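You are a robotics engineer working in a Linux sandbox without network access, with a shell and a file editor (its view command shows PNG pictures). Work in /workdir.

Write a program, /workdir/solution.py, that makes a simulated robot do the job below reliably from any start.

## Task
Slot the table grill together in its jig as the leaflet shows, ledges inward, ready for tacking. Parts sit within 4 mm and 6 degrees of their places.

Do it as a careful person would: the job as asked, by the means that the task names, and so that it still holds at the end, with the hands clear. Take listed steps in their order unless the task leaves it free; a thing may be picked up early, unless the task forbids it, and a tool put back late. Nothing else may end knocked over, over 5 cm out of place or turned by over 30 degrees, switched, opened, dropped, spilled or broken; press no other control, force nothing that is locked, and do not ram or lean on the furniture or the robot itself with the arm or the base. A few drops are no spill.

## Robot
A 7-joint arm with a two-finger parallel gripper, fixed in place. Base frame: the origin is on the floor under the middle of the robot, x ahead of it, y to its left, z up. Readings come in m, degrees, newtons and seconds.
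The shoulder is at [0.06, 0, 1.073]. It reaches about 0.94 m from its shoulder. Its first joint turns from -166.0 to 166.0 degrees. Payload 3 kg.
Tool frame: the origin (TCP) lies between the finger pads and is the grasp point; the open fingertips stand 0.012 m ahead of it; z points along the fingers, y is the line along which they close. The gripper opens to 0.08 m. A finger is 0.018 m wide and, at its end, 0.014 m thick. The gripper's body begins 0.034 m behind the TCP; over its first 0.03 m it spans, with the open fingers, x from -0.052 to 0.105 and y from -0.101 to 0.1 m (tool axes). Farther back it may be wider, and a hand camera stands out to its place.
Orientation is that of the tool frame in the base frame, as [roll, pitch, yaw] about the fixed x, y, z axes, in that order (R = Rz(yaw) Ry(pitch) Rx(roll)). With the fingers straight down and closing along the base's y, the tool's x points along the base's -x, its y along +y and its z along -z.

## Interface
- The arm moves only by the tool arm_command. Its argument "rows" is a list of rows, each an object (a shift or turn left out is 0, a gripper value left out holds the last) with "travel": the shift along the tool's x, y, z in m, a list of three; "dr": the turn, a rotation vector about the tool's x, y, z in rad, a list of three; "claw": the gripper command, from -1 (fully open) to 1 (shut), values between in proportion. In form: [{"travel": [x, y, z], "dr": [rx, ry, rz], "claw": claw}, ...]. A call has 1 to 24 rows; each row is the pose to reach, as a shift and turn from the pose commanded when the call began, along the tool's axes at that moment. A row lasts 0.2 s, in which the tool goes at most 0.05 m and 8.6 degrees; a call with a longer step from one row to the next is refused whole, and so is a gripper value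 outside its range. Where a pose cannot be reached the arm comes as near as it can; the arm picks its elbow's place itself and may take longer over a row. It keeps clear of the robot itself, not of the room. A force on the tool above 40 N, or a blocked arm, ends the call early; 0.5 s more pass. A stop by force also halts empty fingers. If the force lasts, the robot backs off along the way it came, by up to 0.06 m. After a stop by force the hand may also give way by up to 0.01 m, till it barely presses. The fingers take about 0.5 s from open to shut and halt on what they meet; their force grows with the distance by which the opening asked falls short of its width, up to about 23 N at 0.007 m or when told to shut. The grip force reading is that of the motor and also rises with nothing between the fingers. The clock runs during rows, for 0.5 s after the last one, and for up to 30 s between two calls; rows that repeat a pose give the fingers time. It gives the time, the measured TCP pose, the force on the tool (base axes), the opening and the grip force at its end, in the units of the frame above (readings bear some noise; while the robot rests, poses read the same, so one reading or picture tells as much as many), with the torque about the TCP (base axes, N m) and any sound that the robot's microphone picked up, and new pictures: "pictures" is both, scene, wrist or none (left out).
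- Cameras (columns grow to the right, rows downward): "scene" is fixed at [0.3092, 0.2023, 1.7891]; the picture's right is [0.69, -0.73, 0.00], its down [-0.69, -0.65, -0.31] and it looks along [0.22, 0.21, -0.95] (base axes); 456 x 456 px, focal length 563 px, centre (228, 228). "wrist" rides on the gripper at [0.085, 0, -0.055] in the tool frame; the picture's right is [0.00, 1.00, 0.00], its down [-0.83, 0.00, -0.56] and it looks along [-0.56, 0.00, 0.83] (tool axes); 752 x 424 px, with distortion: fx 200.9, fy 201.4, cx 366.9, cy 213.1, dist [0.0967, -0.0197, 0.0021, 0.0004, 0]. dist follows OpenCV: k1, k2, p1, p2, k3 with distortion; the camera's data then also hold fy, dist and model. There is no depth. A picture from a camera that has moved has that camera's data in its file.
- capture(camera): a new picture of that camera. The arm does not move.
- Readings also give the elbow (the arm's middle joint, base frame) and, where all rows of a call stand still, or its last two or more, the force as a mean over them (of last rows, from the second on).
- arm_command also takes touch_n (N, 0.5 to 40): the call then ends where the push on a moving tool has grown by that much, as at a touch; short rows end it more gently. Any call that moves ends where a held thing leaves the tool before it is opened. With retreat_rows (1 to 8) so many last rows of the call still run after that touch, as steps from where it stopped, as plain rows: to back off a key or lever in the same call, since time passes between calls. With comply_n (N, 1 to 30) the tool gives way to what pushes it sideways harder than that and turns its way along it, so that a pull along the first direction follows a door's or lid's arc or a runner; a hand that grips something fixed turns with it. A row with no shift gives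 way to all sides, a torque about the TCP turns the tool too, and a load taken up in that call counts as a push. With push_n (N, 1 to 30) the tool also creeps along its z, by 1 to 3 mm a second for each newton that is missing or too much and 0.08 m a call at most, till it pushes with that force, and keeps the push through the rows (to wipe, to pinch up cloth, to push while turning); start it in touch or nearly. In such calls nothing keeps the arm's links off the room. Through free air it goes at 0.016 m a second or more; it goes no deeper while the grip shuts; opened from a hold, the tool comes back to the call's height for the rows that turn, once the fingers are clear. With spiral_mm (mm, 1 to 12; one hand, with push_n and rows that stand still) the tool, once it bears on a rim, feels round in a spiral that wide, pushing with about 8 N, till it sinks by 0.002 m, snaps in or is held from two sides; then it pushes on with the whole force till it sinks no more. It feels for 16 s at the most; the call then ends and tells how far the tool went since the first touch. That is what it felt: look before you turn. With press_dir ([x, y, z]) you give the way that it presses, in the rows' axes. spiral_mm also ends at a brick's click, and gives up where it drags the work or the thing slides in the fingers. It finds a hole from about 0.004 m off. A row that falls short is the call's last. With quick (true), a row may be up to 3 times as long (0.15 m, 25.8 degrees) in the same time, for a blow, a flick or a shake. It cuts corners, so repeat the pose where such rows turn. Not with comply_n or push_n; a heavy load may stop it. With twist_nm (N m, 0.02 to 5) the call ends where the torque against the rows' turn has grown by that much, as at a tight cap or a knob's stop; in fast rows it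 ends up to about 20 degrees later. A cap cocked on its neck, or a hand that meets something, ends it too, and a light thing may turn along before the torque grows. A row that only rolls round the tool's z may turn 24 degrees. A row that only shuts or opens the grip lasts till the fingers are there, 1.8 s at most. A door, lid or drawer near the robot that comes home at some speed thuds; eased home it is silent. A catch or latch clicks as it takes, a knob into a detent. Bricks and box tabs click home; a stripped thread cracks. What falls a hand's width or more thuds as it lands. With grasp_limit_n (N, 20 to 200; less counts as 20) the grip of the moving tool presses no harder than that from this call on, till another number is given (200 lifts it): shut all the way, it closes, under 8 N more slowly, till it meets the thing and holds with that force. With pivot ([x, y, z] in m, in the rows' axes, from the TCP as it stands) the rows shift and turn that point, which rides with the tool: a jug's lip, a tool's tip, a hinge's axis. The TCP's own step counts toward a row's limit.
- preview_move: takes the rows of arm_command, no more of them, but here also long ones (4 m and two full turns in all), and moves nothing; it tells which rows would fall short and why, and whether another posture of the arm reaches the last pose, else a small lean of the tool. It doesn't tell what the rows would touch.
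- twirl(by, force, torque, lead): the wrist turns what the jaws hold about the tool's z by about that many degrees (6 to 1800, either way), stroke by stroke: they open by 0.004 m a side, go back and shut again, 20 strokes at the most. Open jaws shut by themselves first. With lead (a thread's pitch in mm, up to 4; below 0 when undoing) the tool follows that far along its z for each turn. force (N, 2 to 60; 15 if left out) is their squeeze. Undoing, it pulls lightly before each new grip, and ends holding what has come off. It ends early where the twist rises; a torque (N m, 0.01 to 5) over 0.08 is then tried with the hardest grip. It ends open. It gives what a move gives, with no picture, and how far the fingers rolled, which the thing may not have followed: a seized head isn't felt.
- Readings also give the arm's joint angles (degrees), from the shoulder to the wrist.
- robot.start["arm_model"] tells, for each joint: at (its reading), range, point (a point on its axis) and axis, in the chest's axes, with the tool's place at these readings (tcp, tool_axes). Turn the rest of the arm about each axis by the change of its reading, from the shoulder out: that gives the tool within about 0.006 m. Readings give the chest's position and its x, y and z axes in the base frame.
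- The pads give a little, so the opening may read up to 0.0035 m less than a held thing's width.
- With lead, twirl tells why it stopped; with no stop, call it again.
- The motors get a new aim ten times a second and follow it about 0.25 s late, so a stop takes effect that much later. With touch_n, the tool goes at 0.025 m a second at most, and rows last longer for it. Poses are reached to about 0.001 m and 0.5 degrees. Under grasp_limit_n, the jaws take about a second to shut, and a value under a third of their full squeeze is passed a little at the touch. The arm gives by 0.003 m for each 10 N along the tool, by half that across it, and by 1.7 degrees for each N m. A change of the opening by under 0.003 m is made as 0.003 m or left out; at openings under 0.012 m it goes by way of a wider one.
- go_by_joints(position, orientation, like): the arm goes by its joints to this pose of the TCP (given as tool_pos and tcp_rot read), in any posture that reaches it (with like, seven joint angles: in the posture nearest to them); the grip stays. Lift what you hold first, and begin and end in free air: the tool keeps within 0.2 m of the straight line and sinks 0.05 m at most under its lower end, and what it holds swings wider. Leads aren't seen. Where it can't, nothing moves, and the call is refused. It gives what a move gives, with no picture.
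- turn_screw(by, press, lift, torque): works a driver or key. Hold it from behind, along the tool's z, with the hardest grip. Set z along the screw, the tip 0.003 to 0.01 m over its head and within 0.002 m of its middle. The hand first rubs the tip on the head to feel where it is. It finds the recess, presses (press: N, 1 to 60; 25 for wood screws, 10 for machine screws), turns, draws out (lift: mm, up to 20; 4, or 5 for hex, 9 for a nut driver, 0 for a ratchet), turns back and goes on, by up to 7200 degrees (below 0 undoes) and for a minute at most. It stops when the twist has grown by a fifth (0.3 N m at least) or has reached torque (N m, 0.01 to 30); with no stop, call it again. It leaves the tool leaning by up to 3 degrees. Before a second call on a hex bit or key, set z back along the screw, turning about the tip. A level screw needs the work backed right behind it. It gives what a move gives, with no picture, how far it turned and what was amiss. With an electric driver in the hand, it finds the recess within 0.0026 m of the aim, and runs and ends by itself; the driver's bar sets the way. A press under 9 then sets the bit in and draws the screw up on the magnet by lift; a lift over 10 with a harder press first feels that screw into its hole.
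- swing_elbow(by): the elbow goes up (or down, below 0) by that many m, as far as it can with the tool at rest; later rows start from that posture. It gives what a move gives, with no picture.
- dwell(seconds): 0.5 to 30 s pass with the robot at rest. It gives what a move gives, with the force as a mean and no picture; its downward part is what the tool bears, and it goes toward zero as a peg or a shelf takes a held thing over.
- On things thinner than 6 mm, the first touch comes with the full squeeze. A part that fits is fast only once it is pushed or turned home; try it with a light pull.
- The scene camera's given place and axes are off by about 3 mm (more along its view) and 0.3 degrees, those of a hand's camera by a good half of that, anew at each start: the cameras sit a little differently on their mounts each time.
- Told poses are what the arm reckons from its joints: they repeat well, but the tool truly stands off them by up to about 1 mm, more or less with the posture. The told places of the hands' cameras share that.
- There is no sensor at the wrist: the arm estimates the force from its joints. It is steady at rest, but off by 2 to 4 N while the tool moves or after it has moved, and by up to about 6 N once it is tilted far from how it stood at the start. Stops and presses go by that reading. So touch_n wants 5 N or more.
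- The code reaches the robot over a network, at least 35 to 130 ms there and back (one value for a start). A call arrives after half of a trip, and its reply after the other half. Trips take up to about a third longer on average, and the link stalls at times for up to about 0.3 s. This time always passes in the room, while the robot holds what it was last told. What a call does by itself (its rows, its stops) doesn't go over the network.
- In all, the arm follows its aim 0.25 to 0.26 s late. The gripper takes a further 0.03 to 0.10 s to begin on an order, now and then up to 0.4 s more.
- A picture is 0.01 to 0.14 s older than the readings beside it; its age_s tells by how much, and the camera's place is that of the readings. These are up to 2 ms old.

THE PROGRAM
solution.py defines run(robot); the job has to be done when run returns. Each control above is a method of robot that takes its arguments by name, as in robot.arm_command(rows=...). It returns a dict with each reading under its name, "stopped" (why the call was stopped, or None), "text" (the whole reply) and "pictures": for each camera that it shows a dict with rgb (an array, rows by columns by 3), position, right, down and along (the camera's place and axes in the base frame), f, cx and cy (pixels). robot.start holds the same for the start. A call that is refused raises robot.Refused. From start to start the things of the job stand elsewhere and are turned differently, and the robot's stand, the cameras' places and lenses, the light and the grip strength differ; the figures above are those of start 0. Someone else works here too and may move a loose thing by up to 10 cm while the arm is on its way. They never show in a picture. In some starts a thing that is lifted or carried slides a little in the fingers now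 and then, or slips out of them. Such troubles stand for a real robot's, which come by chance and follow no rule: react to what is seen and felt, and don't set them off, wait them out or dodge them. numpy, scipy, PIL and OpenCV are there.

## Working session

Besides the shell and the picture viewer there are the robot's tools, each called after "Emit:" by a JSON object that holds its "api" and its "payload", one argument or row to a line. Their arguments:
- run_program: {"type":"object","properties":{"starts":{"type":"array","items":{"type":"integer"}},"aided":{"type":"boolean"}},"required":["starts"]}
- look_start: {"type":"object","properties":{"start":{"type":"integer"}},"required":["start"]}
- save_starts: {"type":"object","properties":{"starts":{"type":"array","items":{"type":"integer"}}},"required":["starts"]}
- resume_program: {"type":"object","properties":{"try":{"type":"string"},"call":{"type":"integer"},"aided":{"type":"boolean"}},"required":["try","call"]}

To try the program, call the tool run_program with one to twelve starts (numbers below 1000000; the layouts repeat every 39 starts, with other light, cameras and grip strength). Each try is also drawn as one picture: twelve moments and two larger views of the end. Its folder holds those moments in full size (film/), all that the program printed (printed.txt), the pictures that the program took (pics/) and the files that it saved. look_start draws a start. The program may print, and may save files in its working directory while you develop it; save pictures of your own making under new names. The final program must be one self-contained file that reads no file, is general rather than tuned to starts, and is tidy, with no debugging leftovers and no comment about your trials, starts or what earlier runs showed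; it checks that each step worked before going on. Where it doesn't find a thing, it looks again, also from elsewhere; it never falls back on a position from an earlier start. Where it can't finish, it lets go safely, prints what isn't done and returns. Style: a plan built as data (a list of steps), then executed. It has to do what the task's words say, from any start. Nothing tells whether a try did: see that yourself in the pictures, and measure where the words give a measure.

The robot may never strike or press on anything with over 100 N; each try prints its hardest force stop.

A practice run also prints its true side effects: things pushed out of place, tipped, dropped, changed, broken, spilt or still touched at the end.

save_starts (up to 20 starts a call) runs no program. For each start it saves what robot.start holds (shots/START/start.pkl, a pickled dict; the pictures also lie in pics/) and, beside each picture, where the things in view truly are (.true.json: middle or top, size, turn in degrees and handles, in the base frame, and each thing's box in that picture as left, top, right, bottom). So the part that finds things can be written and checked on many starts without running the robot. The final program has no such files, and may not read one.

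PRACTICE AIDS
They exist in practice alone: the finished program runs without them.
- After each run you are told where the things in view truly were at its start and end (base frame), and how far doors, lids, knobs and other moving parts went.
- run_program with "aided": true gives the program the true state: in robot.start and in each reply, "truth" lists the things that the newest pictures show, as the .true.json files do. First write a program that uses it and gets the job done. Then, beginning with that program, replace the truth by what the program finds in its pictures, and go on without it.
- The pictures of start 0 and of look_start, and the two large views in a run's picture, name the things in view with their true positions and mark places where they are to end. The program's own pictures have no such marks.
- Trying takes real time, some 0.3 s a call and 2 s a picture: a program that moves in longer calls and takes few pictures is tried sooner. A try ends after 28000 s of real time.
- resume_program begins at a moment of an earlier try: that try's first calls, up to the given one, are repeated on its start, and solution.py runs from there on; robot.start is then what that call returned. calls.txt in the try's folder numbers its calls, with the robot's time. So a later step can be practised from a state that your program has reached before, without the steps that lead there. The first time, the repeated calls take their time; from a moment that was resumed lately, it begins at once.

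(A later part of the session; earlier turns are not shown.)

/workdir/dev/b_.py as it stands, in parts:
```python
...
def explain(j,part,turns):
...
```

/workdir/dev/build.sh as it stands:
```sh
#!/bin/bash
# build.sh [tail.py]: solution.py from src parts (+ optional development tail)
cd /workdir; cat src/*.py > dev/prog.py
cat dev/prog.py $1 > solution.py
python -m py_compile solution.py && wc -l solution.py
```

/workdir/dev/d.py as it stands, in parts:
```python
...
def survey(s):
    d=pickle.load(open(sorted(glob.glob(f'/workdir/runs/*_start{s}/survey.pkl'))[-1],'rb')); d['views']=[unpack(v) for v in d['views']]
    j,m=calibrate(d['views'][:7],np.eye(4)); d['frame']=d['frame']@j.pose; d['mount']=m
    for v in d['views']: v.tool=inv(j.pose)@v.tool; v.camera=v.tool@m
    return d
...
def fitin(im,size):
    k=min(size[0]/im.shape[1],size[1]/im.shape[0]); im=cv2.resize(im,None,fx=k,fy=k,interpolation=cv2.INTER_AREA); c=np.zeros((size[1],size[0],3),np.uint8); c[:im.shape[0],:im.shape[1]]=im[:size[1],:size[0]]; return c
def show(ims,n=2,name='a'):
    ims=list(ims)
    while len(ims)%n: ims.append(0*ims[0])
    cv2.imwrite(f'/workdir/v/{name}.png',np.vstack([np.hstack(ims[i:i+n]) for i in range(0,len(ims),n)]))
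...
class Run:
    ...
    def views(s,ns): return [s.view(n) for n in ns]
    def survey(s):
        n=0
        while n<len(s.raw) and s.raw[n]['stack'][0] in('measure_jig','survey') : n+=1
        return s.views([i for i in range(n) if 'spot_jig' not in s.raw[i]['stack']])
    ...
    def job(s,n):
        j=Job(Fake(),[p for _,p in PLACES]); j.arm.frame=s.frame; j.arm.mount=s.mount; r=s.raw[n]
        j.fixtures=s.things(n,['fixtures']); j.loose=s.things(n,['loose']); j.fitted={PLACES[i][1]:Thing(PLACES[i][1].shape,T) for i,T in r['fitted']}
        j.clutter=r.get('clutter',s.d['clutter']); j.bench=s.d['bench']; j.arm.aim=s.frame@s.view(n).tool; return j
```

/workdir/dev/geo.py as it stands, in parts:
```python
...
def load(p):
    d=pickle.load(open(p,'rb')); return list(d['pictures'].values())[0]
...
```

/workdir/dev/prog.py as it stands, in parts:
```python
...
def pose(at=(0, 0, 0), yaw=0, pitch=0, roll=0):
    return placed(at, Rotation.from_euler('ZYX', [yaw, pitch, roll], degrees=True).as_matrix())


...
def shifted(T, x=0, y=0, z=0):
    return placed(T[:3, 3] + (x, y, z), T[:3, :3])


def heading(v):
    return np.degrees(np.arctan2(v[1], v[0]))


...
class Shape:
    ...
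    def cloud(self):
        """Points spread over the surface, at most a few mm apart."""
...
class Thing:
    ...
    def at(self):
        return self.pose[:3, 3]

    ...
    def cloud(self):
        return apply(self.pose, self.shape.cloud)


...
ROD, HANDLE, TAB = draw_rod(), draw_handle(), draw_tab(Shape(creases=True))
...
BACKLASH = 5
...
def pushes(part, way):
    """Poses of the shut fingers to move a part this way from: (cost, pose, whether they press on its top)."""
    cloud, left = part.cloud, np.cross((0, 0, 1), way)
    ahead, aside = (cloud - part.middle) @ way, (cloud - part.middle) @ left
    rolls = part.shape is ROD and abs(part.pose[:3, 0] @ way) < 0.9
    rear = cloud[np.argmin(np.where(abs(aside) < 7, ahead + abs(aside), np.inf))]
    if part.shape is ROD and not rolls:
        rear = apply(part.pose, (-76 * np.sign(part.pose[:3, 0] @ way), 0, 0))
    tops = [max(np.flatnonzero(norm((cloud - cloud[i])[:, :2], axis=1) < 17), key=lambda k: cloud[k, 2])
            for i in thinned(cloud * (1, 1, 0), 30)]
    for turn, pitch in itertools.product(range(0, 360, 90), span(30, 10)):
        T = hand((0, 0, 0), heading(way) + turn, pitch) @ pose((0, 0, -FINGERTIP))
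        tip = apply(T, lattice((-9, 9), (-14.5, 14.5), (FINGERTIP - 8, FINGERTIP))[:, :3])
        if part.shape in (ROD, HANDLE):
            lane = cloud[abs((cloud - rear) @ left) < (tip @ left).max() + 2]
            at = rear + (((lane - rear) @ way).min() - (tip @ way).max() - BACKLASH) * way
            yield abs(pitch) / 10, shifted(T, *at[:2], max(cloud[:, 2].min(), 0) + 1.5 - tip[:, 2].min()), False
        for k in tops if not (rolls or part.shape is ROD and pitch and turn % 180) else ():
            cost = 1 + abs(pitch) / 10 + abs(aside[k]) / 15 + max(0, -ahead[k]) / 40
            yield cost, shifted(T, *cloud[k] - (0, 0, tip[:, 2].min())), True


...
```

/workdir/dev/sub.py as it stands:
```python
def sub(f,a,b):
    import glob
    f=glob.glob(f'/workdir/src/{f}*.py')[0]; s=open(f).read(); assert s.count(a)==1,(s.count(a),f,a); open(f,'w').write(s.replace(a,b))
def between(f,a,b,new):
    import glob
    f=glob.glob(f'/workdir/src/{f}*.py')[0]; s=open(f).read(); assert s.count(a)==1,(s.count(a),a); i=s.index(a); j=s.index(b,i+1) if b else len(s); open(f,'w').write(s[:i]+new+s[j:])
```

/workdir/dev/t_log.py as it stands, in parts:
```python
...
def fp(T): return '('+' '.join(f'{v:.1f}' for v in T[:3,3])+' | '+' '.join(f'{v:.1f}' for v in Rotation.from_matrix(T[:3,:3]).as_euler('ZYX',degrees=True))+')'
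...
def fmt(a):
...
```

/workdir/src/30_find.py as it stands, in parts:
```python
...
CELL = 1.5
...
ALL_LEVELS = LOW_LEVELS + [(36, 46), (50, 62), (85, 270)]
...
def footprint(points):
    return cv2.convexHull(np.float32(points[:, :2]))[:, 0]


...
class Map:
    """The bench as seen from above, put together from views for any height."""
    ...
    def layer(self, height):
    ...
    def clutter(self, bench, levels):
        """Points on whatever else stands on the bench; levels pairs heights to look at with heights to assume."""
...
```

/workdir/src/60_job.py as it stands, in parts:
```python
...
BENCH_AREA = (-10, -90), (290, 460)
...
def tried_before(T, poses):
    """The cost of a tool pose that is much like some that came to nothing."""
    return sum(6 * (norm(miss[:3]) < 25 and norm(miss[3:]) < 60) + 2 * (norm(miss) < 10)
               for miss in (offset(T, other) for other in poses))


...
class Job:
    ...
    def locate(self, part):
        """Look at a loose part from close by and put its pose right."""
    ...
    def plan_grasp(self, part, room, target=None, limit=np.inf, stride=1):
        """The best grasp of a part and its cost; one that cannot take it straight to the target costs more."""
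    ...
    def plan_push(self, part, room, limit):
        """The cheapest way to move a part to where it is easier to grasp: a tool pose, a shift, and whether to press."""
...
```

```bash
cd /workdir/dev; cat b_.py | head -40; cat > c_.py <<'E'
from d import *
import pickle
ims=[]; keep={}
for name,ns in (('045_start475',(64,72,84,90)),('043_start414',(62,64))):
  r=Run(name); sv=r.survey(); jj=r.job([i for i,x in enumerate(r.raw) if 'locate' in x['stack']][0]); base=Map(sv,*BENCH_AREA,jj.things,()).clutter(jj.bench,ALL_LEVELS)
  for n in ns:
    j=r.job(n+1); vs=r.views([n,n+1])
    part=min([t for t in j.loose if t.shape is ROD],key=lambda t:t.at[1])
    it=iter([vs]*5); j.look_at=lambda *a:next(it); j.first_clutter=r.raw[n]['first_clutter']; j.clutter=base
    j.locate(part); keep[name,n]=(j.clutter,part.pose)
    m=Map(vs,(-120,-411),(130,50))
    im=np.clip(m.layer(20)*[120,95,70],0,255).astype(np.uint8)[:,:,::-1].transpose(1,0,2)
    K=5; im=np.ascontiguousarray(cv2.resize(im,None,fx=K,fy=K,interpolation=cv2.INTER_CUBIC))
    low=m.cells[0,0]; px=lambda P:(((P[...,:2]-low)/CELL+0.5)*K).astype(np.int32)
    for p in j.clutter[(j.clutter[:,2]==21)|(j.clutter[:,2]==12)]:
        cv2.circle(im,px(p).tolist(),2 if p[2]>20 else 1,(0,255,0),-1)
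    cv2.polylines(im,[px(footprint(part.cloud))],True,(255,0,255))
    ims+=[fitin(im,(880,340))]
show(ims); pickle.dump(keep,open('/tmp/keep.pkl','wb'))
E
python c_.py
```

```text
from d import *
def explain(j,part,turns):
    room=j.room(part)
    for turn in turns:
        way=pose(yaw=turn)[:3,0]; holds=sorted(pushes(part,way),key=lambda h:h[0])
        for length in (30,50,80,110,140,180,230):
            goal=Thing(part.shape,shifted(part.pose,*length*way)); stroke=min(length,60)*way
            a=room.lets_slide(part,length*way,7); dep=depth_in(j.bench,goal.cloud[:,:2]).min()
            if not a: print(f'{turn:.0f} {length} blocked'); break
            g=j.plan_grasp(goal,room,None,60,3)[1]
            hc=[(c+max(j.fit_cost(room,shifted(T,*k*stroke),0) for k in np.linspace(0,1.1,5))/2,p) for c,T,p in holds]
            print(f'{turn:.0f} {length} edge {dep:.0f} mid {depth_in(j.bench,goal.middle[:2]):.0f} sill {room.lets_slide(part,length*way,3.5)} grasp {g:.1f} hold',min(hc,default=None))
if __name__=='__main__':
    r=Run('038_start322'); j=r.job(95)
    p=[t for t in j.loose if t.shape is SIDE][0]
    explain(j,p,(90,82.6,270))
```

View /workdir/v/a.png

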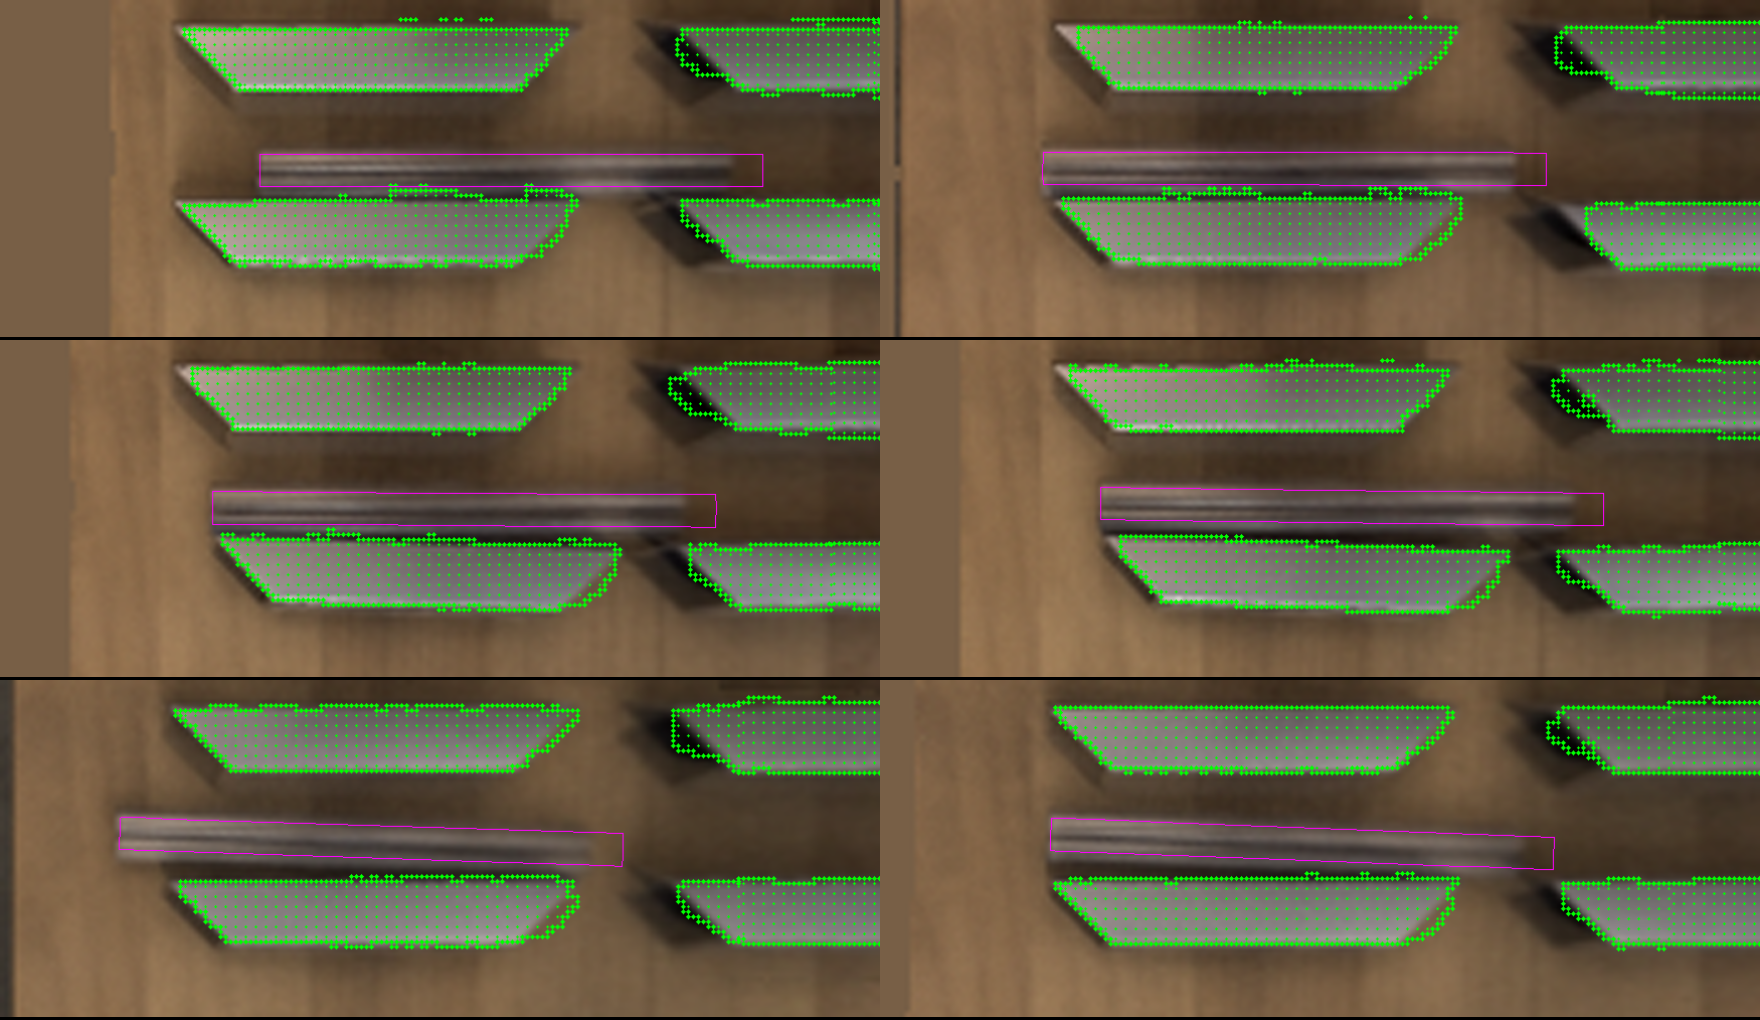

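```bash
cd /workdir/dev; cat > a_.py <<'E'
from sub import *
sub('50',"""        if part.shape in (ROD, HANDLE):
            lane = cloud[abs((cloud - rear) @ left) < (tip @ left).max() + 2]
            at = rear + (((lane - rear) @ way).min() - (tip @ way).max() - BACKLASH) * way
            yield abs(pitch) / 10, shifted(T, *at[:2], max(cloud[:, 2].min(), 0) + 1.5 - tip[:, 2].min()), False
""","""        for off in (0, 6, -6) if part.shape in (ROD, HANDLE) else ():
            lane = cloud[abs((cloud - rear) @ left - off) < (tip @ left).max() + 2]
            at = rear + off * left + (((lane - rear) @ way).min() - (tip @ way).max() - BACKLASH) * way
            height = max(cloud[:, 2].min(), 0) + 1.5 - tip[:, 2].min()
            yield abs(pitch) / 10 + abs(off) / 10, shifted(T, *at[:2], height), False
""")
sub('60',"""    return sum(6 * (norm(miss[:3]) < 25 and norm(miss[3:]) < 60) + 2 * (norm(miss) < 10)
               for miss in (offset(T, other) for other in poses))
""","""    return sum(share * (6 * (norm(miss[:3]) < 25 and norm(miss[3:]) < 60) + 2 * (norm(miss) < 10))
               for other in poses for turn, share in ((0, 1), (180, 0.7)) for miss in [offset(T, other @ pose(yaw=turn))])
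""")
E
python a_.py; cd ..; dev/build.sh dev/t_log.py; cd dev; cat > c_.py <<'E'
from d import *
from b_ import explain
import pickle
keep=pickle.load(open('/tmp/keep.pkl','rb'))
for (name,n),(cl,P) in keep.items():
    r=Run(name); j=r.job(n+1); j.clutter=cl
    part=min([t for t in j.loose if t.shape is ROD],key=lambda t:t.at[1]); part.pose=P
    room=j.room(part); g,c=j.plan_grasp(part,room); t0=time.time()
    p=j.plan_push(part,room,max(c,15))
    print(name,n,fmt(part),g and fp(part.pose@g.pose),g and g.opening,round(c,1),p and (fp(p[0]),p[1],p[2]),round(time.time()-t0))
    if n in (64,84): explain(j,part,(180+heading(P[:3,0]),))
E
time python c_.py
```

```text
2435 solution.py
045_start475 64 ROD(-98.7 -410.3 5.8 | -0.0 0.6 0.0)s0.00 (-61.0 -410.4 14.7 | 180.0 -10.6 180.0) 22 6.3 ('(-193.3 -416.3 14.0 | 90.0 0.0 180.0)', array([30.  , -0.01, -0.  ]), False) 4
180 30 edge 46 mid 121 sill True grasp 9.7 hold (np.float64(2.844255019114121), False)
180 50 edge 26 mid 101 sill True grasp 8.9 hold (np.float64(2.844255019114121), False)
180 80 edge -4 mid 71 sill True grasp 3.7 hold (np.float64(3.841510396244877), False)
180 110 edge -34 mid 41 sill True grasp 1.7 hold (np.float64(3.841510396244877), False)
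180 140 edge -64 mid 11 sill True grasp 1.3 hold (np.float64(3.841510396244877), False)
180 180 edge -104 mid -29 sill True grasp 2.3 hold (np.float64(3.841510396244877), False)
180 230 edge -154 mid -79 sill True grasp 4.2 hold (np.float64(3.841510396244877), False)
045_start475 72 ROD(-127.6 -410.9 5.8 | 0.1 0.5 -0.0)s0.00 (-65.9 -410.8 14.5 | -179.9 -10.5 180.0) 22 9.4 ('(-222.1 -417.1 14.1 | 90.1 0.0 180.0)', array([50. ,  0.1,  0. ]), False) 1
045_start475 84 ROD(-112.7 -410.7 6.0 | 0.4 0.7 0.0)s0.00 None None inf ('(-18.1 -416.1 14.0 | 90.4 0.0 180.0)', array([-50.  ,  -0.33,   0.  ]), False) 9
180 30 edge 32 mid 107 sill True grasp 9.8 hold (np.float64(2.52450548909952), False)
180 50 edge 12 mid 87 sill True grasp 6.9 hold (np.float64(2.951764468547163), False)
180 80 edge -18 mid 57 sill True grasp 2.5 hold (np.float64(2.951764468547163), False)
180 110 edge -48 mid 27 sill True grasp 1.3 hold (np.float64(2.951764468547163), False)
180 140 edge -78 mid -3 sill True grasp 2.1 hold (np.float64(2.951764468547163), False)
180 180 edge -118 mid -43 sill True grasp 2.4 hold (np.float64(2.951764468547163), False)
180 230 edge -168 mid -93 sill True grasp 5.0 hold (np.float64(2.951764468547163), False)
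045_start475 90 ROD(-110.4 -411.5 6.0 | 0.7 0.8 0.0)s0.00 None None inf ('(-21.2 -416.5 14.0 | -179.3 0.0 -180.0)', array([-50.  ,  -0.58,   0.  ]), False) 8
043_start414 62 ROD(-140.5 -413.0 6.9 | 1.9 -1.5 0.0)s0.00 (-212.6 -415.4 14.6 | -178.1 1.5 -180.0) 22 9.5 ('(-229.5 -415.9 14.0 | -178.1 0.0 -180.0)', array([14.99,  0.49,  0.  ]), False) 1
043_start414 64 ROD(-125.3 -412.4 6.2 | 2.1 -0.9 -0.0)s0.00 (-63.9 -410.1 16.5 | -177.9 -9.1 -180.0) 22 6.1 ('(-219.6 -421.9 13.9 | 92.1 0.0 180.0)', array([49.97,  1.87,  0.  ]), False) 2
182 30 edge 20 mid 95 sill True grasp 8.5 hold (np.float64(3.2110101491599883), True)
182 50 edge -0 mid 75 sill True grasp 5.2 hold (np.float64(3.2110101491599883), True)
182 80 edge -30 mid 45 sill True grasp 2.2 hold (np.float64(3.2110101491599883), True)
182 110 edge -60 mid 15 sill True grasp 2.4 hold (np.float64(3.2110101491599883), True)
182 140 edge -90 mid -15 sill True grasp 2.1 hold (np.float64(3.2110101491599883), True)
182 180 edge -130 mid -55 sill True grasp 3.2 hold (np.float64(3.2110101491599883), True)
182 230 edge -180 mid -105 sill True grasp 6.2 hold (np.float64(3.2110101491599883), True)
real	1m8.148s
user	1m15.915s
sys	0m0.284s
```

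```bash
cd /workdir/dev; cat > a_.py <<'E'
from sub import *
between('60',"def tried_before","def on_jig",'''def tried_before(T, poses):
    """The cost of a tool pose that is much like some that came to nothing, also with the hand turned round."""
    cost = 0
    for other, (turn, share) in itertools.product(poses, ((0, 1), (180, 0.7))):
        miss = offset(T, other @ pose(yaw=turn))
        cost += share * (6 * (norm(miss[:3]) < 25 and norm(miss[3:]) < 60) + 2 * (norm(miss) < 10))
    return cost


''')
E
python a_.py; cd ..; dev/build.sh dev/t_log.py; sed -n 14,32p src/60_job.py; cat dev/resume.py; grep -n "look" runs/045_start477/log.txt | awk '$2>800 && $2<900' | cut -c1-120 | tail -8
```

```text
2438 solution.py
    return pose(T[:3, 3] + (0, shift, height + tilt / 2), roll=-np.degrees(tilt / 160)) @ placed((0, 0, 0), T[:3, :3])


def tried_before(T, poses):
    """The cost of a tool pose that is much like some that came to nothing, also with the hand turned round."""
    cost = 0
    for other, (turn, share) in itertools.product(poses, ((0, 1), (180, 0.7))):
        miss = offset(T, other @ pose(yaw=turn))
        cost += share * (6 * (norm(miss[:3]) < 25 and norm(miss[3:]) < 60) + 2 * (norm(miss) < 10))
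    return cost


def on_jig(part):
    return box_distance(part.cloud, JIG_AREA) < 0


class Job:
    def __init__(self, robot, places):
        self.arm, self.places = Arm(robot), places
"""resume.py run view [extra tail] : build solution.py so that it goes on from that view of an earlier try"""
import sys,pickle,base64,zlib,subprocess,numpy as np
run,n=sys.argv[1],int(sys.argv[2]); d=pickle.load(open(f'/workdir/runs/{run}/views.pkl','rb')); r=d['views'][n]
st={k:r[k] for k in ('frame','mount','fixtures','loose','fitted','lost')}
st.update(bench=d['bench'],clutter=np.float16(r['clutter']),first_clutter=np.float16(r['first_clutter']),surveyed='survey' not in r['stack'])
calls=[l.split() for l in open(f'/workdir/runs/{run}/calls.txt')]
call=min((c for c in calls if c[0].isdigit()),key=lambda c:abs(float(c[1])-r['t']))
tail=open('/workdir/dev/t_log.py').read()+f'''
import base64,zlib
_S=pickle.loads(zlib.decompress(base64.b64decode({base64.b64encode(zlib.compress(pickle.dumps(st)))!r})))
_init2=Job.__init__
def init2(j,*a):
    _init2(j,*a); T=lambda L:[Thing(SHAPES[t[0]],*t[1:]) for t in L]
    j.arm.frame,j.arm.mount,j.bench=_S['frame'],_S['mount'],_S['bench']; j.clutter,j.first_clutter=np.float64(_S['clutter']),np.float64(_S['first_clutter'])
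    j.fixtures,j.loose,j.lost=T(_S['fixtures']),T(_S['loose']),T(_S['lost']); j.fitted={{j.places[i]:Thing(j.places[i].shape,P) for i,P in _S['fitted']}}
    j.measured=j.cleared=True; j.surveyed=_S['surveyed']
Job.__init__=init2
'''+''.join(open(f).read() if f.endswith('.py') else f+'\n' for f in sys.argv[3:])
open('/workdir/dev/t_tmp.py','w').write(tail); subprocess.run(['/workdir/dev/build.sh','dev/t_tmp.py']); print(run,'call',call,r['stack'])
729: 837.9 c362  look 101 tool(-39.5 59.6 190.1 | -0.1 9.8 -0.1) gap 79.5
731: 840.9 c364  look 102 tool(-39.9 -80.7 190.0 | -0.1 9.8 -0.1) gap 79.5
733: 847.2 c366  look 103 tool(-109.0 59.8 190.1 | 134.7 10.2 -0.0) gap 79.5
735: 851.0 c368  look 104 tool(-110.2 -199.6 189.6 | 134.7 10.2 -0.0) gap 79.5
761: 884.6 c370   look 105 tool(0.4 29.6 175.1 | 179.9 -0.1 -0.0) gap 79.5
763: 886.7 c372   look 106 tool(0.5 -30.5 175.1 | 179.9 -0.1 -0.0) gap 79.5
772: 895.5 c375  look 107 tool(60.0 59.4 189.5 | -0.1 9.8 -0.1) gap 79.5
774: 898.7 c377  look 108 tool(59.6 -130.3 189.8 | -0.1 9.8 -0.1) gap 79.5
```

```bash
cd /workdir/dev; python resume.py 045_start477 105 "_i3=Job.__init__
def i3(j,*a): _i3(j,*a); j.vain_searches=1
Job.__init__=i3"
```

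```text
2451 solution.py
045_start477 call ['371', '884.6', 's', 'arm_command'] ['survey', 'check_grill']
```

Emit:
{"api": "resume_program", "payload": {
  "try": "045_start477",
  "call": 371
}}

```text
start 477: the program ran to its end; ended at 1063 s after 76 calls; force stops 0; side effects: none; picture: runs/046_start477/film.png
truly, at the start (base frame, m): end plate middle [0.358, 0.568, 0.798], turned 45.0 degrees; side plate middle [0.296, 0.631, 0.778], turned 45.0 degrees; grill handle middle [0.357, 0.355, 0.752], turned -42.0 degrees; end plate middle [0.388, 0.538, 0.798], turned 45.0 degrees; side plate middle [0.326, 0.6, 0.778], turned 45.0 degrees; grill handle middle [0.45, 0.239, 0.752], turned 178.0 degrees; charcoal plate middle [0.758, 0.356, 0.754], turned -37.0 degrees; grill rod middle [0.496, 0.391, 0.753], turned 66.0 degrees; grill rod middle [0.569, 0.209, 0.76], turned 45.0 degrees; grill rod middle [0.598, 0.18, 0.76], turned 45.0 degrees; grill rod middle [0.717, 0.252, 0.745], turned 147.0 degrees; grill rod middle [0.64, 0.068, 0.745], turned -140.0 degrees
truly, at the end (base frame, m): end plate middle [0.468, 0.487, 0.8], turned -135.0 degrees; side plate middle [0.478, 0.392, 0.82], turned 135.0 degrees; grill handle middle [0.446, 0.509, 0.84], turned 135.0 degrees; end plate middle [0.572, 0.383, 0.8], turned 45.0 degrees; side plate middle [0.563, 0.478, 0.82], turned 135.0 degrees; grill handle middle [0.594, 0.361, 0.84], turned -45.0 degrees; charcoal plate middle [0.52, 0.436, 0.807], turned -45.0 degrees; grill rod middle [0.52, 0.435, 0.849], turned 45.0 degrees; grill rod middle [0.56, 0.395, 0.849], turned 45.0 degrees; grill rod middle [0.54, 0.416, 0.849], turned 45.0 degrees; grill rod middle [0.501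, 0.455, 0.849], turned 45.0 degrees; grill rod middle [0.481, 0.475, 0.849], turned -135.0 degrees; leaflet middle [0.745, 0.639, 0.873], turned -48.0 degrees; long mitred tube middle [0.822, 0.182, 0.75], turned 45.0 degrees; short mitred tube middle [0.698, 0.059, 0.75], turned 45.0 degrees
The grill is slotted together.
time 1062.8 cpu 83 views 28 calls 76
```

```bash
cd /workdir; cp -r src src_v4; dev/build.sh dev/t_log.py
```

```text
2438 solution.py
```

Emit:
{"api": "run_program", "payload": {
  "starts": [514,492,478,479,481,482,483,484,485,487]
}}

```text
start 514: the program ran to its end; ended at 1422 s after 535 calls; force stops 0; side effects: none; picture: runs/047_start514/film.png
truly, at the start (base frame, m): end plate middle [0.322, 0.604, 0.798], turned 45.0 degrees; side plate middle [0.26, 0.666, 0.778], turned 45.0 degrees; grill handle middle [0.288, 0.427, 0.752], turned 135.0 degrees; end plate middle [0.353, 0.573, 0.798], turned 45.0 degrees; side plate middle [0.291, 0.636, 0.778], turned 45.0 degrees; grill handle middle [0.441, 0.279, 0.752], turned -170.0 degrees; charcoal plate middle [0.684, 0.349, 0.754], turned 45.0 degrees; grill rod middle [0.75, 0.229, 0.745], turned -146.0 degrees; grill rod middle [0.6, 0.153, 0.748], turned 117.0 degrees; grill rod middle [0.592, 0.436, 0.753], turned 15.0 degrees; grill rod middle [0.497, 0.473, 0.753], turned 55.0 degrees; grill rod middle [0.704, 0.11, 0.745], turned -135.0 degrees
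truly, at the end (base frame, m): end plate middle [0.536, 0.418, 0.8], turned 45.0 degrees; side plate middle [0.442, 0.427, 0.82], turned 135.0 degrees; grill handle middle [0.558, 0.396, 0.84], turned -45.0 degrees; end plate middle [0.432, 0.522, 0.8], turned -135.0 degrees; side plate middle [0.527, 0.512, 0.82], turned 135.0 degrees; grill handle middle [0.41, 0.544, 0.84], turned 135.0 degrees; charcoal plate middle [0.482, 0.471, 0.807], turned 135.0 degrees; grill rod middle [0.465, 0.489, 0.849], turned 45.0 degrees; grill rod middle [0.484, 0.47, 0.849], turned 45.0 degrees; grill rod middle [0.504, 0.45, 0.849], turned -135.0 degrees; grill rod middle [0.524, 0.429, 0.849], turned 45.0 degrees; grill rod middle [0.444, 0.51, 0.849], turned 45.0 degrees; leaflet middle [0.725, 0.644, 0.873], turned -52.0 degrees; long mitred tube middle [0.786, 0.218, 0.75], turned 45.0 degrees; short mitred tube middle [0.663, 0.094, 0.75], turned 45.0 degrees
fit the right end plate: the part slipped out of the fingers
fit the right end plate: the fingers met something on their way down
fit rod 4: the fingers met something on their way down
fit rod 5: the fingers met something on their way down
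fit rod 5: the fingers met something on their way down
fit rod 5: the part slipped out of the fingers
fit the right handle: the part slipped out of the fingers
The grill is slotted together.
time 1422.3 cpu 562 views 153 calls 534

start 492: the program ran to its end; ended at 870 s after 341 calls; force stops 0; side effects: none; picture: runs/047_start492/film.png
truly, at the start (base frame, m): end plate middle [0.252, 0.604, 0.798], turned 45.0 degrees; side plate middle [0.19, 0.666, 0.778], turned 45.0 degrees; grill handle middle [0.227, 0.427, 0.752], turned 115.0 degrees; end plate middle [0.282, 0.573, 0.798], turned 45.0 degrees; side plate middle [0.22, 0.636, 0.778], turned 45.0 degrees; grill handle middle [0.312, 0.331, 0.752], turned -115.0 degrees; charcoal plate middle [0.636, 0.305, 0.754], turned 135.0 degrees; grill rod middle [0.606, 0.078, 0.745], turned 47.0 degrees; grill rod middle [0.389, 0.185, 0.745], turned -45.0 degrees; grill rod middle [0.47, 0.43, 0.753], turned -18.0 degrees; grill rod middle [0.52, 0.187, 0.76], turned 45.0 degrees; grill rod middle [0.548, 0.159, 0.76], turned 45.0 degrees; leaflet middle [0.579, 0.639, 0.873], turned -49.0 degrees
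truly, at the end (base frame, m): end plate middle [0.362, 0.523, 0.801], turned -135.0 degrees; side plate middle [0.372, 0.428, 0.82], turned 135.0 degrees; grill handle middle [0.488, 0.396, 0.84], turned -45.0 degrees; end plate middle [0.466, 0.418, 0.8], turned 45.0 degrees; side plate middle [0.456, 0.513, 0.82], turned 135.0 degrees; grill handle middle [0.34, 0.545, 0.84], turned 135.0 degrees; charcoal plate middle [0.415, 0.469, 0.807], turned -45.0 degrees; grill rod middle [0.375, 0.51, 0.849], turned 45.0 degrees; grill rod middle [0.395, 0.49, 0.849], turned -135.0 degrees; grill rod middle [0.414, 0.47, 0.849], turned -135.0 degrees; grill rod middle [0.434, 0.45, 0.849], turned 45.0 degrees; grill rod middle [0.454, 0.43, 0.849], turned 45.0 degrees; leaflet middle [0.579, 0.639, 0.873], turned -49.0 degrees; long mitred tube middle [0.716, 0.218, 0.75], turned 45.0 degrees; short mitred tube middle [0.592, 0.094, 0.75], turned 45.0 degrees
fit rod 5: the fingers met something on their way down
The grill is slotted together.
time 869.8 cpu 267 views 82 calls 340

start 478: the program ran to its end; ended at 663 s after 302 calls; force stops 0; side effects: none; picture: runs/047_start478/film.png
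truly, at the start (base frame, m): end plate middle [0.322, 0.604, 0.798], turned 45.0 degrees; side plate middle [0.26, 0.666, 0.778], turned 45.0 degrees; grill handle middle [0.227, 0.495, 0.752], turned 133.0 degrees; end plate middle [0.353, 0.573, 0.798], turned 45.0 degrees; side plate middle [0.291, 0.636, 0.778], turned 45.0 degrees; grill handle middle [0.378, 0.317, 0.752], turned -46.0 degrees; charcoal plate middle [0.69, 0.353, 0.754], turned 145.0 degrees; grill rod middle [0.517, 0.511, 0.756], turned -84.0 degrees; grill rod middle [0.534, 0.244, 0.76], turned 45.0 degrees; grill rod middle [0.405, 0.437, 0.758], turned 163.0 degrees; grill rod middle [0.639, 0.099, 0.745], turned 48.0 degrees; grill rod middle [0.629, 0.143, 0.745], turned 45.0 degrees
truly, at the end (base frame, m): end plate middle [0.432, 0.523, 0.8], turned -135.0 degrees; side plate middle [0.442, 0.428, 0.82], turned 135.0 degrees; grill handle middle [0.559, 0.396, 0.84], turned -45.0 degrees; end plate middle [0.537, 0.418, 0.8], turned 45.0 degrees; side plate middle [0.527, 0.513, 0.82], turned 135.0 degrees; grill handle middle [0.411, 0.545, 0.84], turned 135.0 degrees; charcoal plate middle [0.484, 0.469, 0.807], turned -45.0 degrees; grill rod middle [0.484, 0.469, 0.849], turned -135.0 degrees; grill rod middle [0.524, 0.43, 0.849], turned 45.0 degrees; grill rod middle [0.505, 0.45, 0.849], turned 45.0 degrees; grill rod middle [0.445, 0.51, 0.849], turned 45.0 degrees; grill rod middle [0.465, 0.49, 0.849], turned 45.0 degrees; leaflet middle [0.782, 0.595, 0.873], turned -43.0 degrees; long mitred tube middle [0.786, 0.218, 0.75], turned 45.0 degrees; short mitred tube middle [0.651, 0.084, 0.75], turned 46.0 degrees
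The grill is slotted together.
time 662.8 cpu 162 views 73 calls 301

start 479: the program ran to its end; ended at 620 s after 292 calls; force stops 0; side effects: none; picture: runs/047_start479/film.png
truly, at the start (base frame, m): end plate middle [0.287, 0.568, 0.798], turned 45.0 degrees; side plate middle [0.225, 0.631, 0.778], turned 45.0 degrees; grill handle middle [0.186, 0.442, 0.752], turned 108.0 degrees; end plate middle [0.318, 0.538, 0.798], turned 45.0 degrees; side plate middle [0.255, 0.6, 0.778], turned 45.0 degrees; grill handle middle [0.371, 0.248, 0.752], turned 25.0 degrees; charcoal plate middle [0.69, 0.267, 0.754], turned -142.0 degrees; grill rod middle [0.272, 0.347, 0.745], turned 83.0 degrees; grill rod middle [0.499, 0.209, 0.76], turned 45.0 degrees; grill rod middle [0.513, 0.404, 0.753], turned 174.0 degrees; grill rod middle [0.549, 0.148, 0.76], turned 45.0 degrees; grill rod middle [0.583, 0.124, 0.76], turned 45.0 degrees; short mitred tube middle [0.627, 0.059, 0.75], turned 45.0 degrees; locating peg middle [0.686, -0.042, 0.772], turned -45.0 degrees; short mitred tube middle [0.664, 0.022, 0.75], turned 45.0 degrees; locating peg middle [0.72, -0.008, 0.772], turned -45.0 degrees
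truly, at the end (base frame, m): end plate middle [0.397, 0.488, 0.8], turned -135.0 degrees; side plate middle [0.407, 0.393, 0.82], turned 135.0 degrees; grill handle middle [0.375, 0.509, 0.84], turned 135.0 degrees; end plate middle [0.501, 0.383, 0.8], turned 45.0 degrees; side plate middle [0.492, 0.477, 0.82], turned 135.0 degrees; grill handle middle [0.523, 0.361, 0.84], turned -45.0 degrees; charcoal plate middle [0.449, 0.435, 0.807], turned -45.0 degrees; grill rod middle [0.409, 0.475, 0.849], turned 45.0 degrees; grill rod middle [0.43, 0.454, 0.849], turned 45.0 degrees; grill rod middle [0.47, 0.416, 0.849], turned 45.0 degrees; grill rod middle [0.489, 0.395, 0.849], turned 45.0 degrees; grill rod middle [0.449, 0.435, 0.849], turned 45.0 degrees; leaflet middle [0.647, 0.68, 0.873], turned -43.0 degrees; long mitred tube middle [0.751, 0.182, 0.75], turned 45.0 degrees; short mitred tube middle [0.627, 0.059, 0.75], turned 45.0 degrees
truly, parts that move: top tool cabinet drawer slides from 0 (shut) to 375 (open) mm: 0 at the start, 0 to 0 on the way, 0 at the end
fit the right handle: the fingers missed the handle
The grill is slotted together.
time 620.2 cpu 144 views 74 calls 291

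start 481: the program ran to its end; ended at 649 s after 294 calls; force stops 0; side effects: none; picture: runs/047_start481/film.png
truly, at the start (base frame, m): end plate middle [0.705, 0.149, 0.798], turned 0.0 degrees; side plate middle [0.705, 0.237, 0.778], turned 0.0 degrees; grill handle middle [0.543, -0.009, 0.752], turned 64.0 degrees; end plate middle [0.705, 0.106, 0.798], turned 0.0 degrees; side plate middle [0.705, 0.194, 0.778], turned 0.0 degrees; grill handle middle [0.557, -0.137, 0.752], turned 71.0 degrees; charcoal plate middle [0.813, -0.277, 0.754], turned -162.0 degrees; grill rod middle [0.809, -0.079, 0.753], turned -176.0 degrees; grill rod middle [0.842, -0.019, 0.751], turned 163.0 degrees; grill rod middle [0.6, -0.295, 0.76], turned 0.0 degrees; grill rod middle [0.6, -0.335, 0.76], turned 0.0 degrees; grill rod middle [0.627, -0.403, 0.745], turned -13.0 degrees
truly, at the end (base frame, m): end plate middle [0.725, 0.014, 0.801], turned -180.0 degrees; side plate middle [0.665, -0.06, 0.82], turned 90.0 degrees; grill handle middle [0.724, -0.165, 0.84], turned -90.0 degrees; end plate middle [0.725, -0.134, 0.801], turned 0.0 degrees; side plate middle [0.784, -0.06, 0.82], turned 90.0 degrees; grill handle middle [0.725, 0.045, 0.84], turned 90.0 degrees; charcoal plate middle [0.725, -0.06, 0.807], turned -90.0 degrees; grill rod middle [0.725, -0.089, 0.849], turned -180.0 degrees; grill rod middle [0.725, -0.117, 0.849], turned 0.0 degrees; grill rod middle [0.725, -0.061, 0.849], turned 0.0 degrees; grill rod middle [0.725, -0.033, 0.849], turned 0.0 degrees; grill rod middle [0.726, -0.004, 0.849], turned -180.0 degrees; leaflet middle [1.046, -0.106, 0.873], turned -92.0 degrees; long mitred tube middle [0.76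, -0.452, 0.75], turned 0.0 degrees; short mitred tube middle [0.585, -0.452, 0.75], turned 0.0 degrees
The grill is slotted together.
time 649.4 cpu 142 views 73 calls 293

start 482: the program ran to its end; ended at 887 s after 389 calls; force stops 0; side effects: none; picture: runs/047_start482/film.png
truly, at the start (base frame, m): end plate middle [0.505, 0.049, 0.798], turned 0.0 degrees; side plate middle [0.505, 0.137, 0.778], turned 0.0 degrees; grill handle middle [0.369, -0.06, 0.752], turned 107.0 degrees; end plate middle [0.505, 0.006, 0.798], turned 0.0 degrees; side plate middle [0.505, 0.094, 0.778], turned 0.0 degrees; grill handle middle [0.357, -0.253, 0.752], turned -20.0 degrees; charcoal plate middle [0.612, -0.392, 0.754], turned -68.0 degrees; grill rod middle [0.492, -0.188, 0.753], turned 0.0 degrees; grill rod middle [0.57, -0.126, 0.753], turned -22.0 degrees; grill rod middle [0.4, -0.395, 0.76], turned 0.0 degrees; grill rod middle [0.4, -0.435, 0.76], turned 0.0 degrees; grill rod middle [0.466, -0.512, 0.745], turned -6.0 degrees
truly, at the end (base frame, m): end plate middle [0.525, -0.086, 0.801], turned -180.0 degrees; side plate middle [0.585, -0.16, 0.82], turned 90.0 degrees; grill handle middle [0.525, -0.055, 0.84], turned 90.0 degrees; end plate middle [0.525, -0.234, 0.801], turned 0.0 degrees; side plate middle [0.465, -0.16, 0.82], turned 90.0 degrees; grill handle middle [0.525, -0.265, 0.84], turned -90.0 degrees; charcoal plate middle [0.525, -0.16, 0.807], turned 90.0 degrees; grill rod middle [0.525, -0.133, 0.849], turned 0.0 degrees; grill rod middle [0.525, -0.189, 0.849], turned -180.0 degrees; grill rod middle [0.525, -0.217, 0.849], turned 0.0 degrees; grill rod middle [0.525, -0.16, 0.849], turned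 0.0 degrees; grill rod middle [0.526, -0.104, 0.849], turned 180.0 degrees; leaflet middle [0.845, -0.257, 0.873], turned -92.0 degrees; long mitred tube middle [0.56, -0.552, 0.75], turned 0.0 degrees; short mitred tube middle [0.385, -0.552, 0.75], turned 0.0 degrees
fit the left end plate: the part slipped out of the fingers
fit rod 2: the part slipped out of the fingers
The grill is slotted together.
time 886.7 cpu 253 views 113 calls 388

start 483: the program ran to its end; ended at 638 s after 300 calls; force stops 0; side effects: none; picture: runs/047_start483/film.png
truly, at the start (base frame, m): end plate middle [0.322, 0.675, 0.798], turned 45.0 degrees; side plate middle [0.26, 0.737, 0.778], turned 45.0 degrees; grill handle middle [0.284, 0.52, 0.752], turned -44.0 degrees; end plate middle [0.353, 0.644, 0.798], turned 45.0 degrees; side plate middle [0.291, 0.706, 0.778], turned 45.0 degrees; grill handle middle [0.354, 0.425, 0.752], turned 87.0 degrees; charcoal plate middle [0.715, 0.411, 0.754], turned 153.0 degrees; grill rod middle [0.416, 0.284, 0.745], turned -50.0 degrees; grill rod middle [0.483, 0.558, 0.753], turned -48.0 degrees; grill rod middle [0.562, 0.286, 0.76], turned 45.0 degrees; grill rod middle [0.576, 0.476, 0.753], turned -125.0 degrees; grill rod middle [0.619, 0.23, 0.76], turned 45.0 degrees
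truly, at the end (base frame, m): end plate middle [0.432, 0.593, 0.8], turned -135.0 degrees; side plate middle [0.442, 0.499, 0.82], turned 135.0 degrees; grill handle middle [0.41, 0.615, 0.84], turned 135.0 degrees; end plate middle [0.537, 0.489, 0.8], turned 45.0 degrees; side plate middle [0.527, 0.584, 0.82], turned 135.0 degrees; grill handle middle [0.559, 0.467, 0.84], turned -45.0 degrees; charcoal plate middle [0.484, 0.542, 0.807], turned 135.0 degrees; grill rod middle [0.445, 0.581, 0.849], turned -135.0 degrees; grill rod middle [0.524, 0.501, 0.849], turned -135.0 degrees; grill rod middle [0.484, 0.54, 0.849], turned 45.0 degrees; grill rod middle [0.504, 0.521, 0.849], turned -135.0 degrees; grill rod middle [0.465, 0.561, 0.849], turned 45.0 degrees; leaflet middle [0.711, 0.773, 0.873], turned -48.0 degrees; long mitred tube middle [0.786, 0.288, 0.75], turned 45.0 degrees; short mitred tube middle [0.663, 0.165, 0.75], turned 45.0 degrees
The grill is slotted together.
time 638.4 cpu 146 views 73 calls 299

start 484: the program ran to its end; ended at 713 s after 314 calls; force stops 0; side effects: none; picture: runs/047_start484/film.png
truly, at the start (base frame, m): end plate middle [0.181, 0.533, 0.798], turned 45.0 degrees; side plate middle [0.119, 0.595, 0.778], turned 45.0 degrees; grill handle middle [0.105, 0.4, 0.752], turned 155.0 degrees; end plate middle [0.211, 0.503, 0.798], turned 45.0 degrees; side plate middle [0.149, 0.565, 0.778], turned 45.0 degrees; grill handle middle [0.244, 0.236, 0.752], turned 42.0 degrees; charcoal plate middle [0.547, 0.331, 0.754], turned -129.0 degrees; grill rod middle [0.336, 0.416, 0.753], turned -15.0 degrees; grill rod middle [0.295, 0.322, 0.753], turned -66.0 degrees; grill rod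 middle [0.421, 0.145, 0.76], turned 45.0 degrees; grill rod middle [0.425, 0.206, 0.759], turned 40.0 degrees; grill rod middle [0.55, 0.08, 0.745], turned -8.0 degrees; long mitred tube middle [0.639, 0.157, 0.75], turned 50.0 degrees; leaflet middle [0.418, 0.631, 0.873], turned -43.0 degrees; short mitred tube middle [0.526, 0.023, 0.75], turned 50.0 degrees; long mitred tube middle [0.679, 0.123, 0.75], turned 50.0 degrees
truly, at the end (base frame, m): end plate middle [0.29, 0.452, 0.801], turned -135.0 degrees; side plate middle [0.301, 0.357, 0.82], turned 135.0 degrees; grill handle middle [0.417, 0.325, 0.84], turned -45.0 degrees; end plate middle [0.395, 0.347, 0.801], turned 45.0 degrees; side plate middle [0.385, 0.442, 0.82], turned 135.0 degrees; grill handle middle [0.269, 0.474, 0.84], turned 135.0 degrees; charcoal plate middle [0.344, 0.398, 0.807], turned 135.0 degrees; grill rod middle [0.343, 0.399, 0.849], turned -135.0 degrees; grill rod middle [0.363, 0.379, 0.849], turned -135.0 degrees; grill rod middle [0.383, 0.36, 0.849], turned 45.0 degrees; grill rod middle [0.304, 0.44, 0.849], turned -135.0 degrees; grill rod middle [0.324, 0.419, 0.849], turned -135.0 degrees; leaflet middle [0.418, 0.631, 0.873], turned -43.0 degrees; long mitred tube middle [0.639, 0.157, 0.75], turned 50.0 degrees; short mitred tube middle [0.526, 0.023, 0.75], turned 50.0 degrees; long mitred tube middle [0.679, 0.123, 0.75], turned 50.0 degrees
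The grill is slotted together.
time 713.1 cpu 190 views 73 calls 313

start 485: the program ran to its end; ended at 708 s after 309 calls; force stops 0; side effects: none; picture: runs/047_start485/film.png
truly, at the start (base frame, m): end plate middle [0.505, 0.049, 0.798], turned 0.0 degrees; side plate middle [0.505, 0.137, 0.778], turned 0.0 degrees; grill handle middle [0.356, -0.004, 0.752], turned 113.0 degrees; end plate middle [0.505, 0.006, 0.798], turned 0.0 degrees; side plate middle [0.505, 0.094, 0.778], turned 0.0 degrees; grill handle middle [0.344, -0.113, 0.752], turned 72.0 degrees; charcoal plate middle [0.602, -0.406, 0.754], turned 86.0 degrees; grill rod middle [0.288, -0.304, 0.745], turned 86.0 degrees; grill rod middle [0.415, -0.352, 0.748], turned -119.0 degrees; grill rod middle [0.566, -0.16, 0.753], turned 159.0 degrees; grill rod middle [0.491, -0.54, 0.745], turned 5.0 degrees; grill rod middle [0.4, -0.475, 0.76], turned 0.0 degrees; short mitred tube middle [0.373, -0.562, 0.75], turned 0.0 degrees; short mitred tube middle [0.385, -0.604, 0.75], turned 0.0 degrees; locating peg middle [0.355, -0.665, 0.772], turned -90.0 degrees
truly, at the end (base frame, m): end plate middle [0.525, -0.086, 0.801], turned 180.0 degrees; side plate middle [0.585, -0.16, 0.82], turned 90.0 degrees; grill handle middle [0.525, -0.055, 0.84], turned 90.0 degrees; end plate middle [0.525, -0.234, 0.801], turned 0.0 degrees; side plate middle [0.465, -0.16, 0.82], turned 90.0 degrees; grill handle middle [0.524, -0.265, 0.84], turned -90.0 degrees; charcoal plate middle [0.524, -0.162, 0.807], turned -90.0 degrees; grill rod middle [0.525, -0.133, 0.849], turned 180.0 degrees; grill rod middle [0.525, -0.161, 0.849], turned 0.0 degrees; grill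 rod middle [0.525, -0.189, 0.849], turned 0.0 degrees; grill rod middle [0.525, -0.105, 0.849], turned 0.0 degrees; grill rod middle [0.525, -0.217, 0.849], turned 0.0 degrees; leaflet middle [0.825, -0.238, 0.873], turned -100.0 degrees; long mitred tube middle [0.548, -0.562, 0.75], turned 0.0 degrees; short mitred tube middle [0.373, -0.562, 0.75], turned 0.0 degrees
The grill is slotted together.
time 708.0 cpu 172 views 77 calls 308

start 487: the program ran to its end; ended at 628 s after 288 calls; force stops 0; side effects: none; picture: runs/047_start487/film.png
truly, at the start (base frame, m): end plate middle [0.605, 0.049, 0.798], turned 0.0 degrees; side plate middle [0.605, 0.137, 0.778], turned 0.0 degrees; grill handle middle [0.45, -0.098, 0.752], turned -62.0 degrees; end plate middle [0.605, 0.006, 0.798], turned 0.0 degrees; side plate middle [0.605, 0.094, 0.778], turned 0.0 degrees; grill handle middle [0.456, -0.232, 0.752], turned 93.0 degrees; charcoal plate middle [0.709, -0.412, 0.754], turned 179.0 degrees; grill rod middle [0.5, -0.315, 0.76], turned 0.0 degrees; grill rod middle [0.5, -0.355, 0.76], turned 0.0 degrees; grill rod middle [0.5, -0.395, 0.76], turned 0.0 degrees; grill rod middle [0.559, -0.504, 0.745], turned -7.0 degrees; grill rod middle [0.646, -0.156, 0.753], turned -74.0 degrees
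truly, at the end (base frame, m): end plate middle [0.625, -0.086, 0.8], turned 180.0 degrees; side plate middle [0.565, -0.16, 0.82], turned 90.0 degrees; grill handle middle [0.625, -0.055, 0.84], turned 90.0 degrees; end plate middle [0.625, -0.234, 0.8], turned 0.0 degrees; side plate middle [0.685, -0.16, 0.82], turned 90.0 degrees; grill handle middle [0.625, -0.265, 0.84], turned -90.0 degrees; charcoal plate middle [0.625, -0.16, 0.807], turned 90.0 degrees; grill rod middle [0.625, -0.216, 0.849], turned 0.0 degrees; grill rod middle [0.625, -0.188, 0.849], turned 0.0 degrees; grill rod middle [0.625, -0.16, 0.849], turned 0.0 degrees; grill rod middle [0.625, -0.104, 0.849], turned 0.0 degrees; grill rod middle [0.624, -0.132, 0.849], turned 180.0 degrees; leaflet middle [0.926, -0.067, 0.873], turned -82.0 degrees; long mitred tube middle [0.66, -0.552, 0.75], turned 0.0 degrees; short mitred tube middle [0.485, -0.552, 0.75], turned 0.0 degrees
The grill is slotted together.
time 628.4 cpu 155 views 73 calls 287
```

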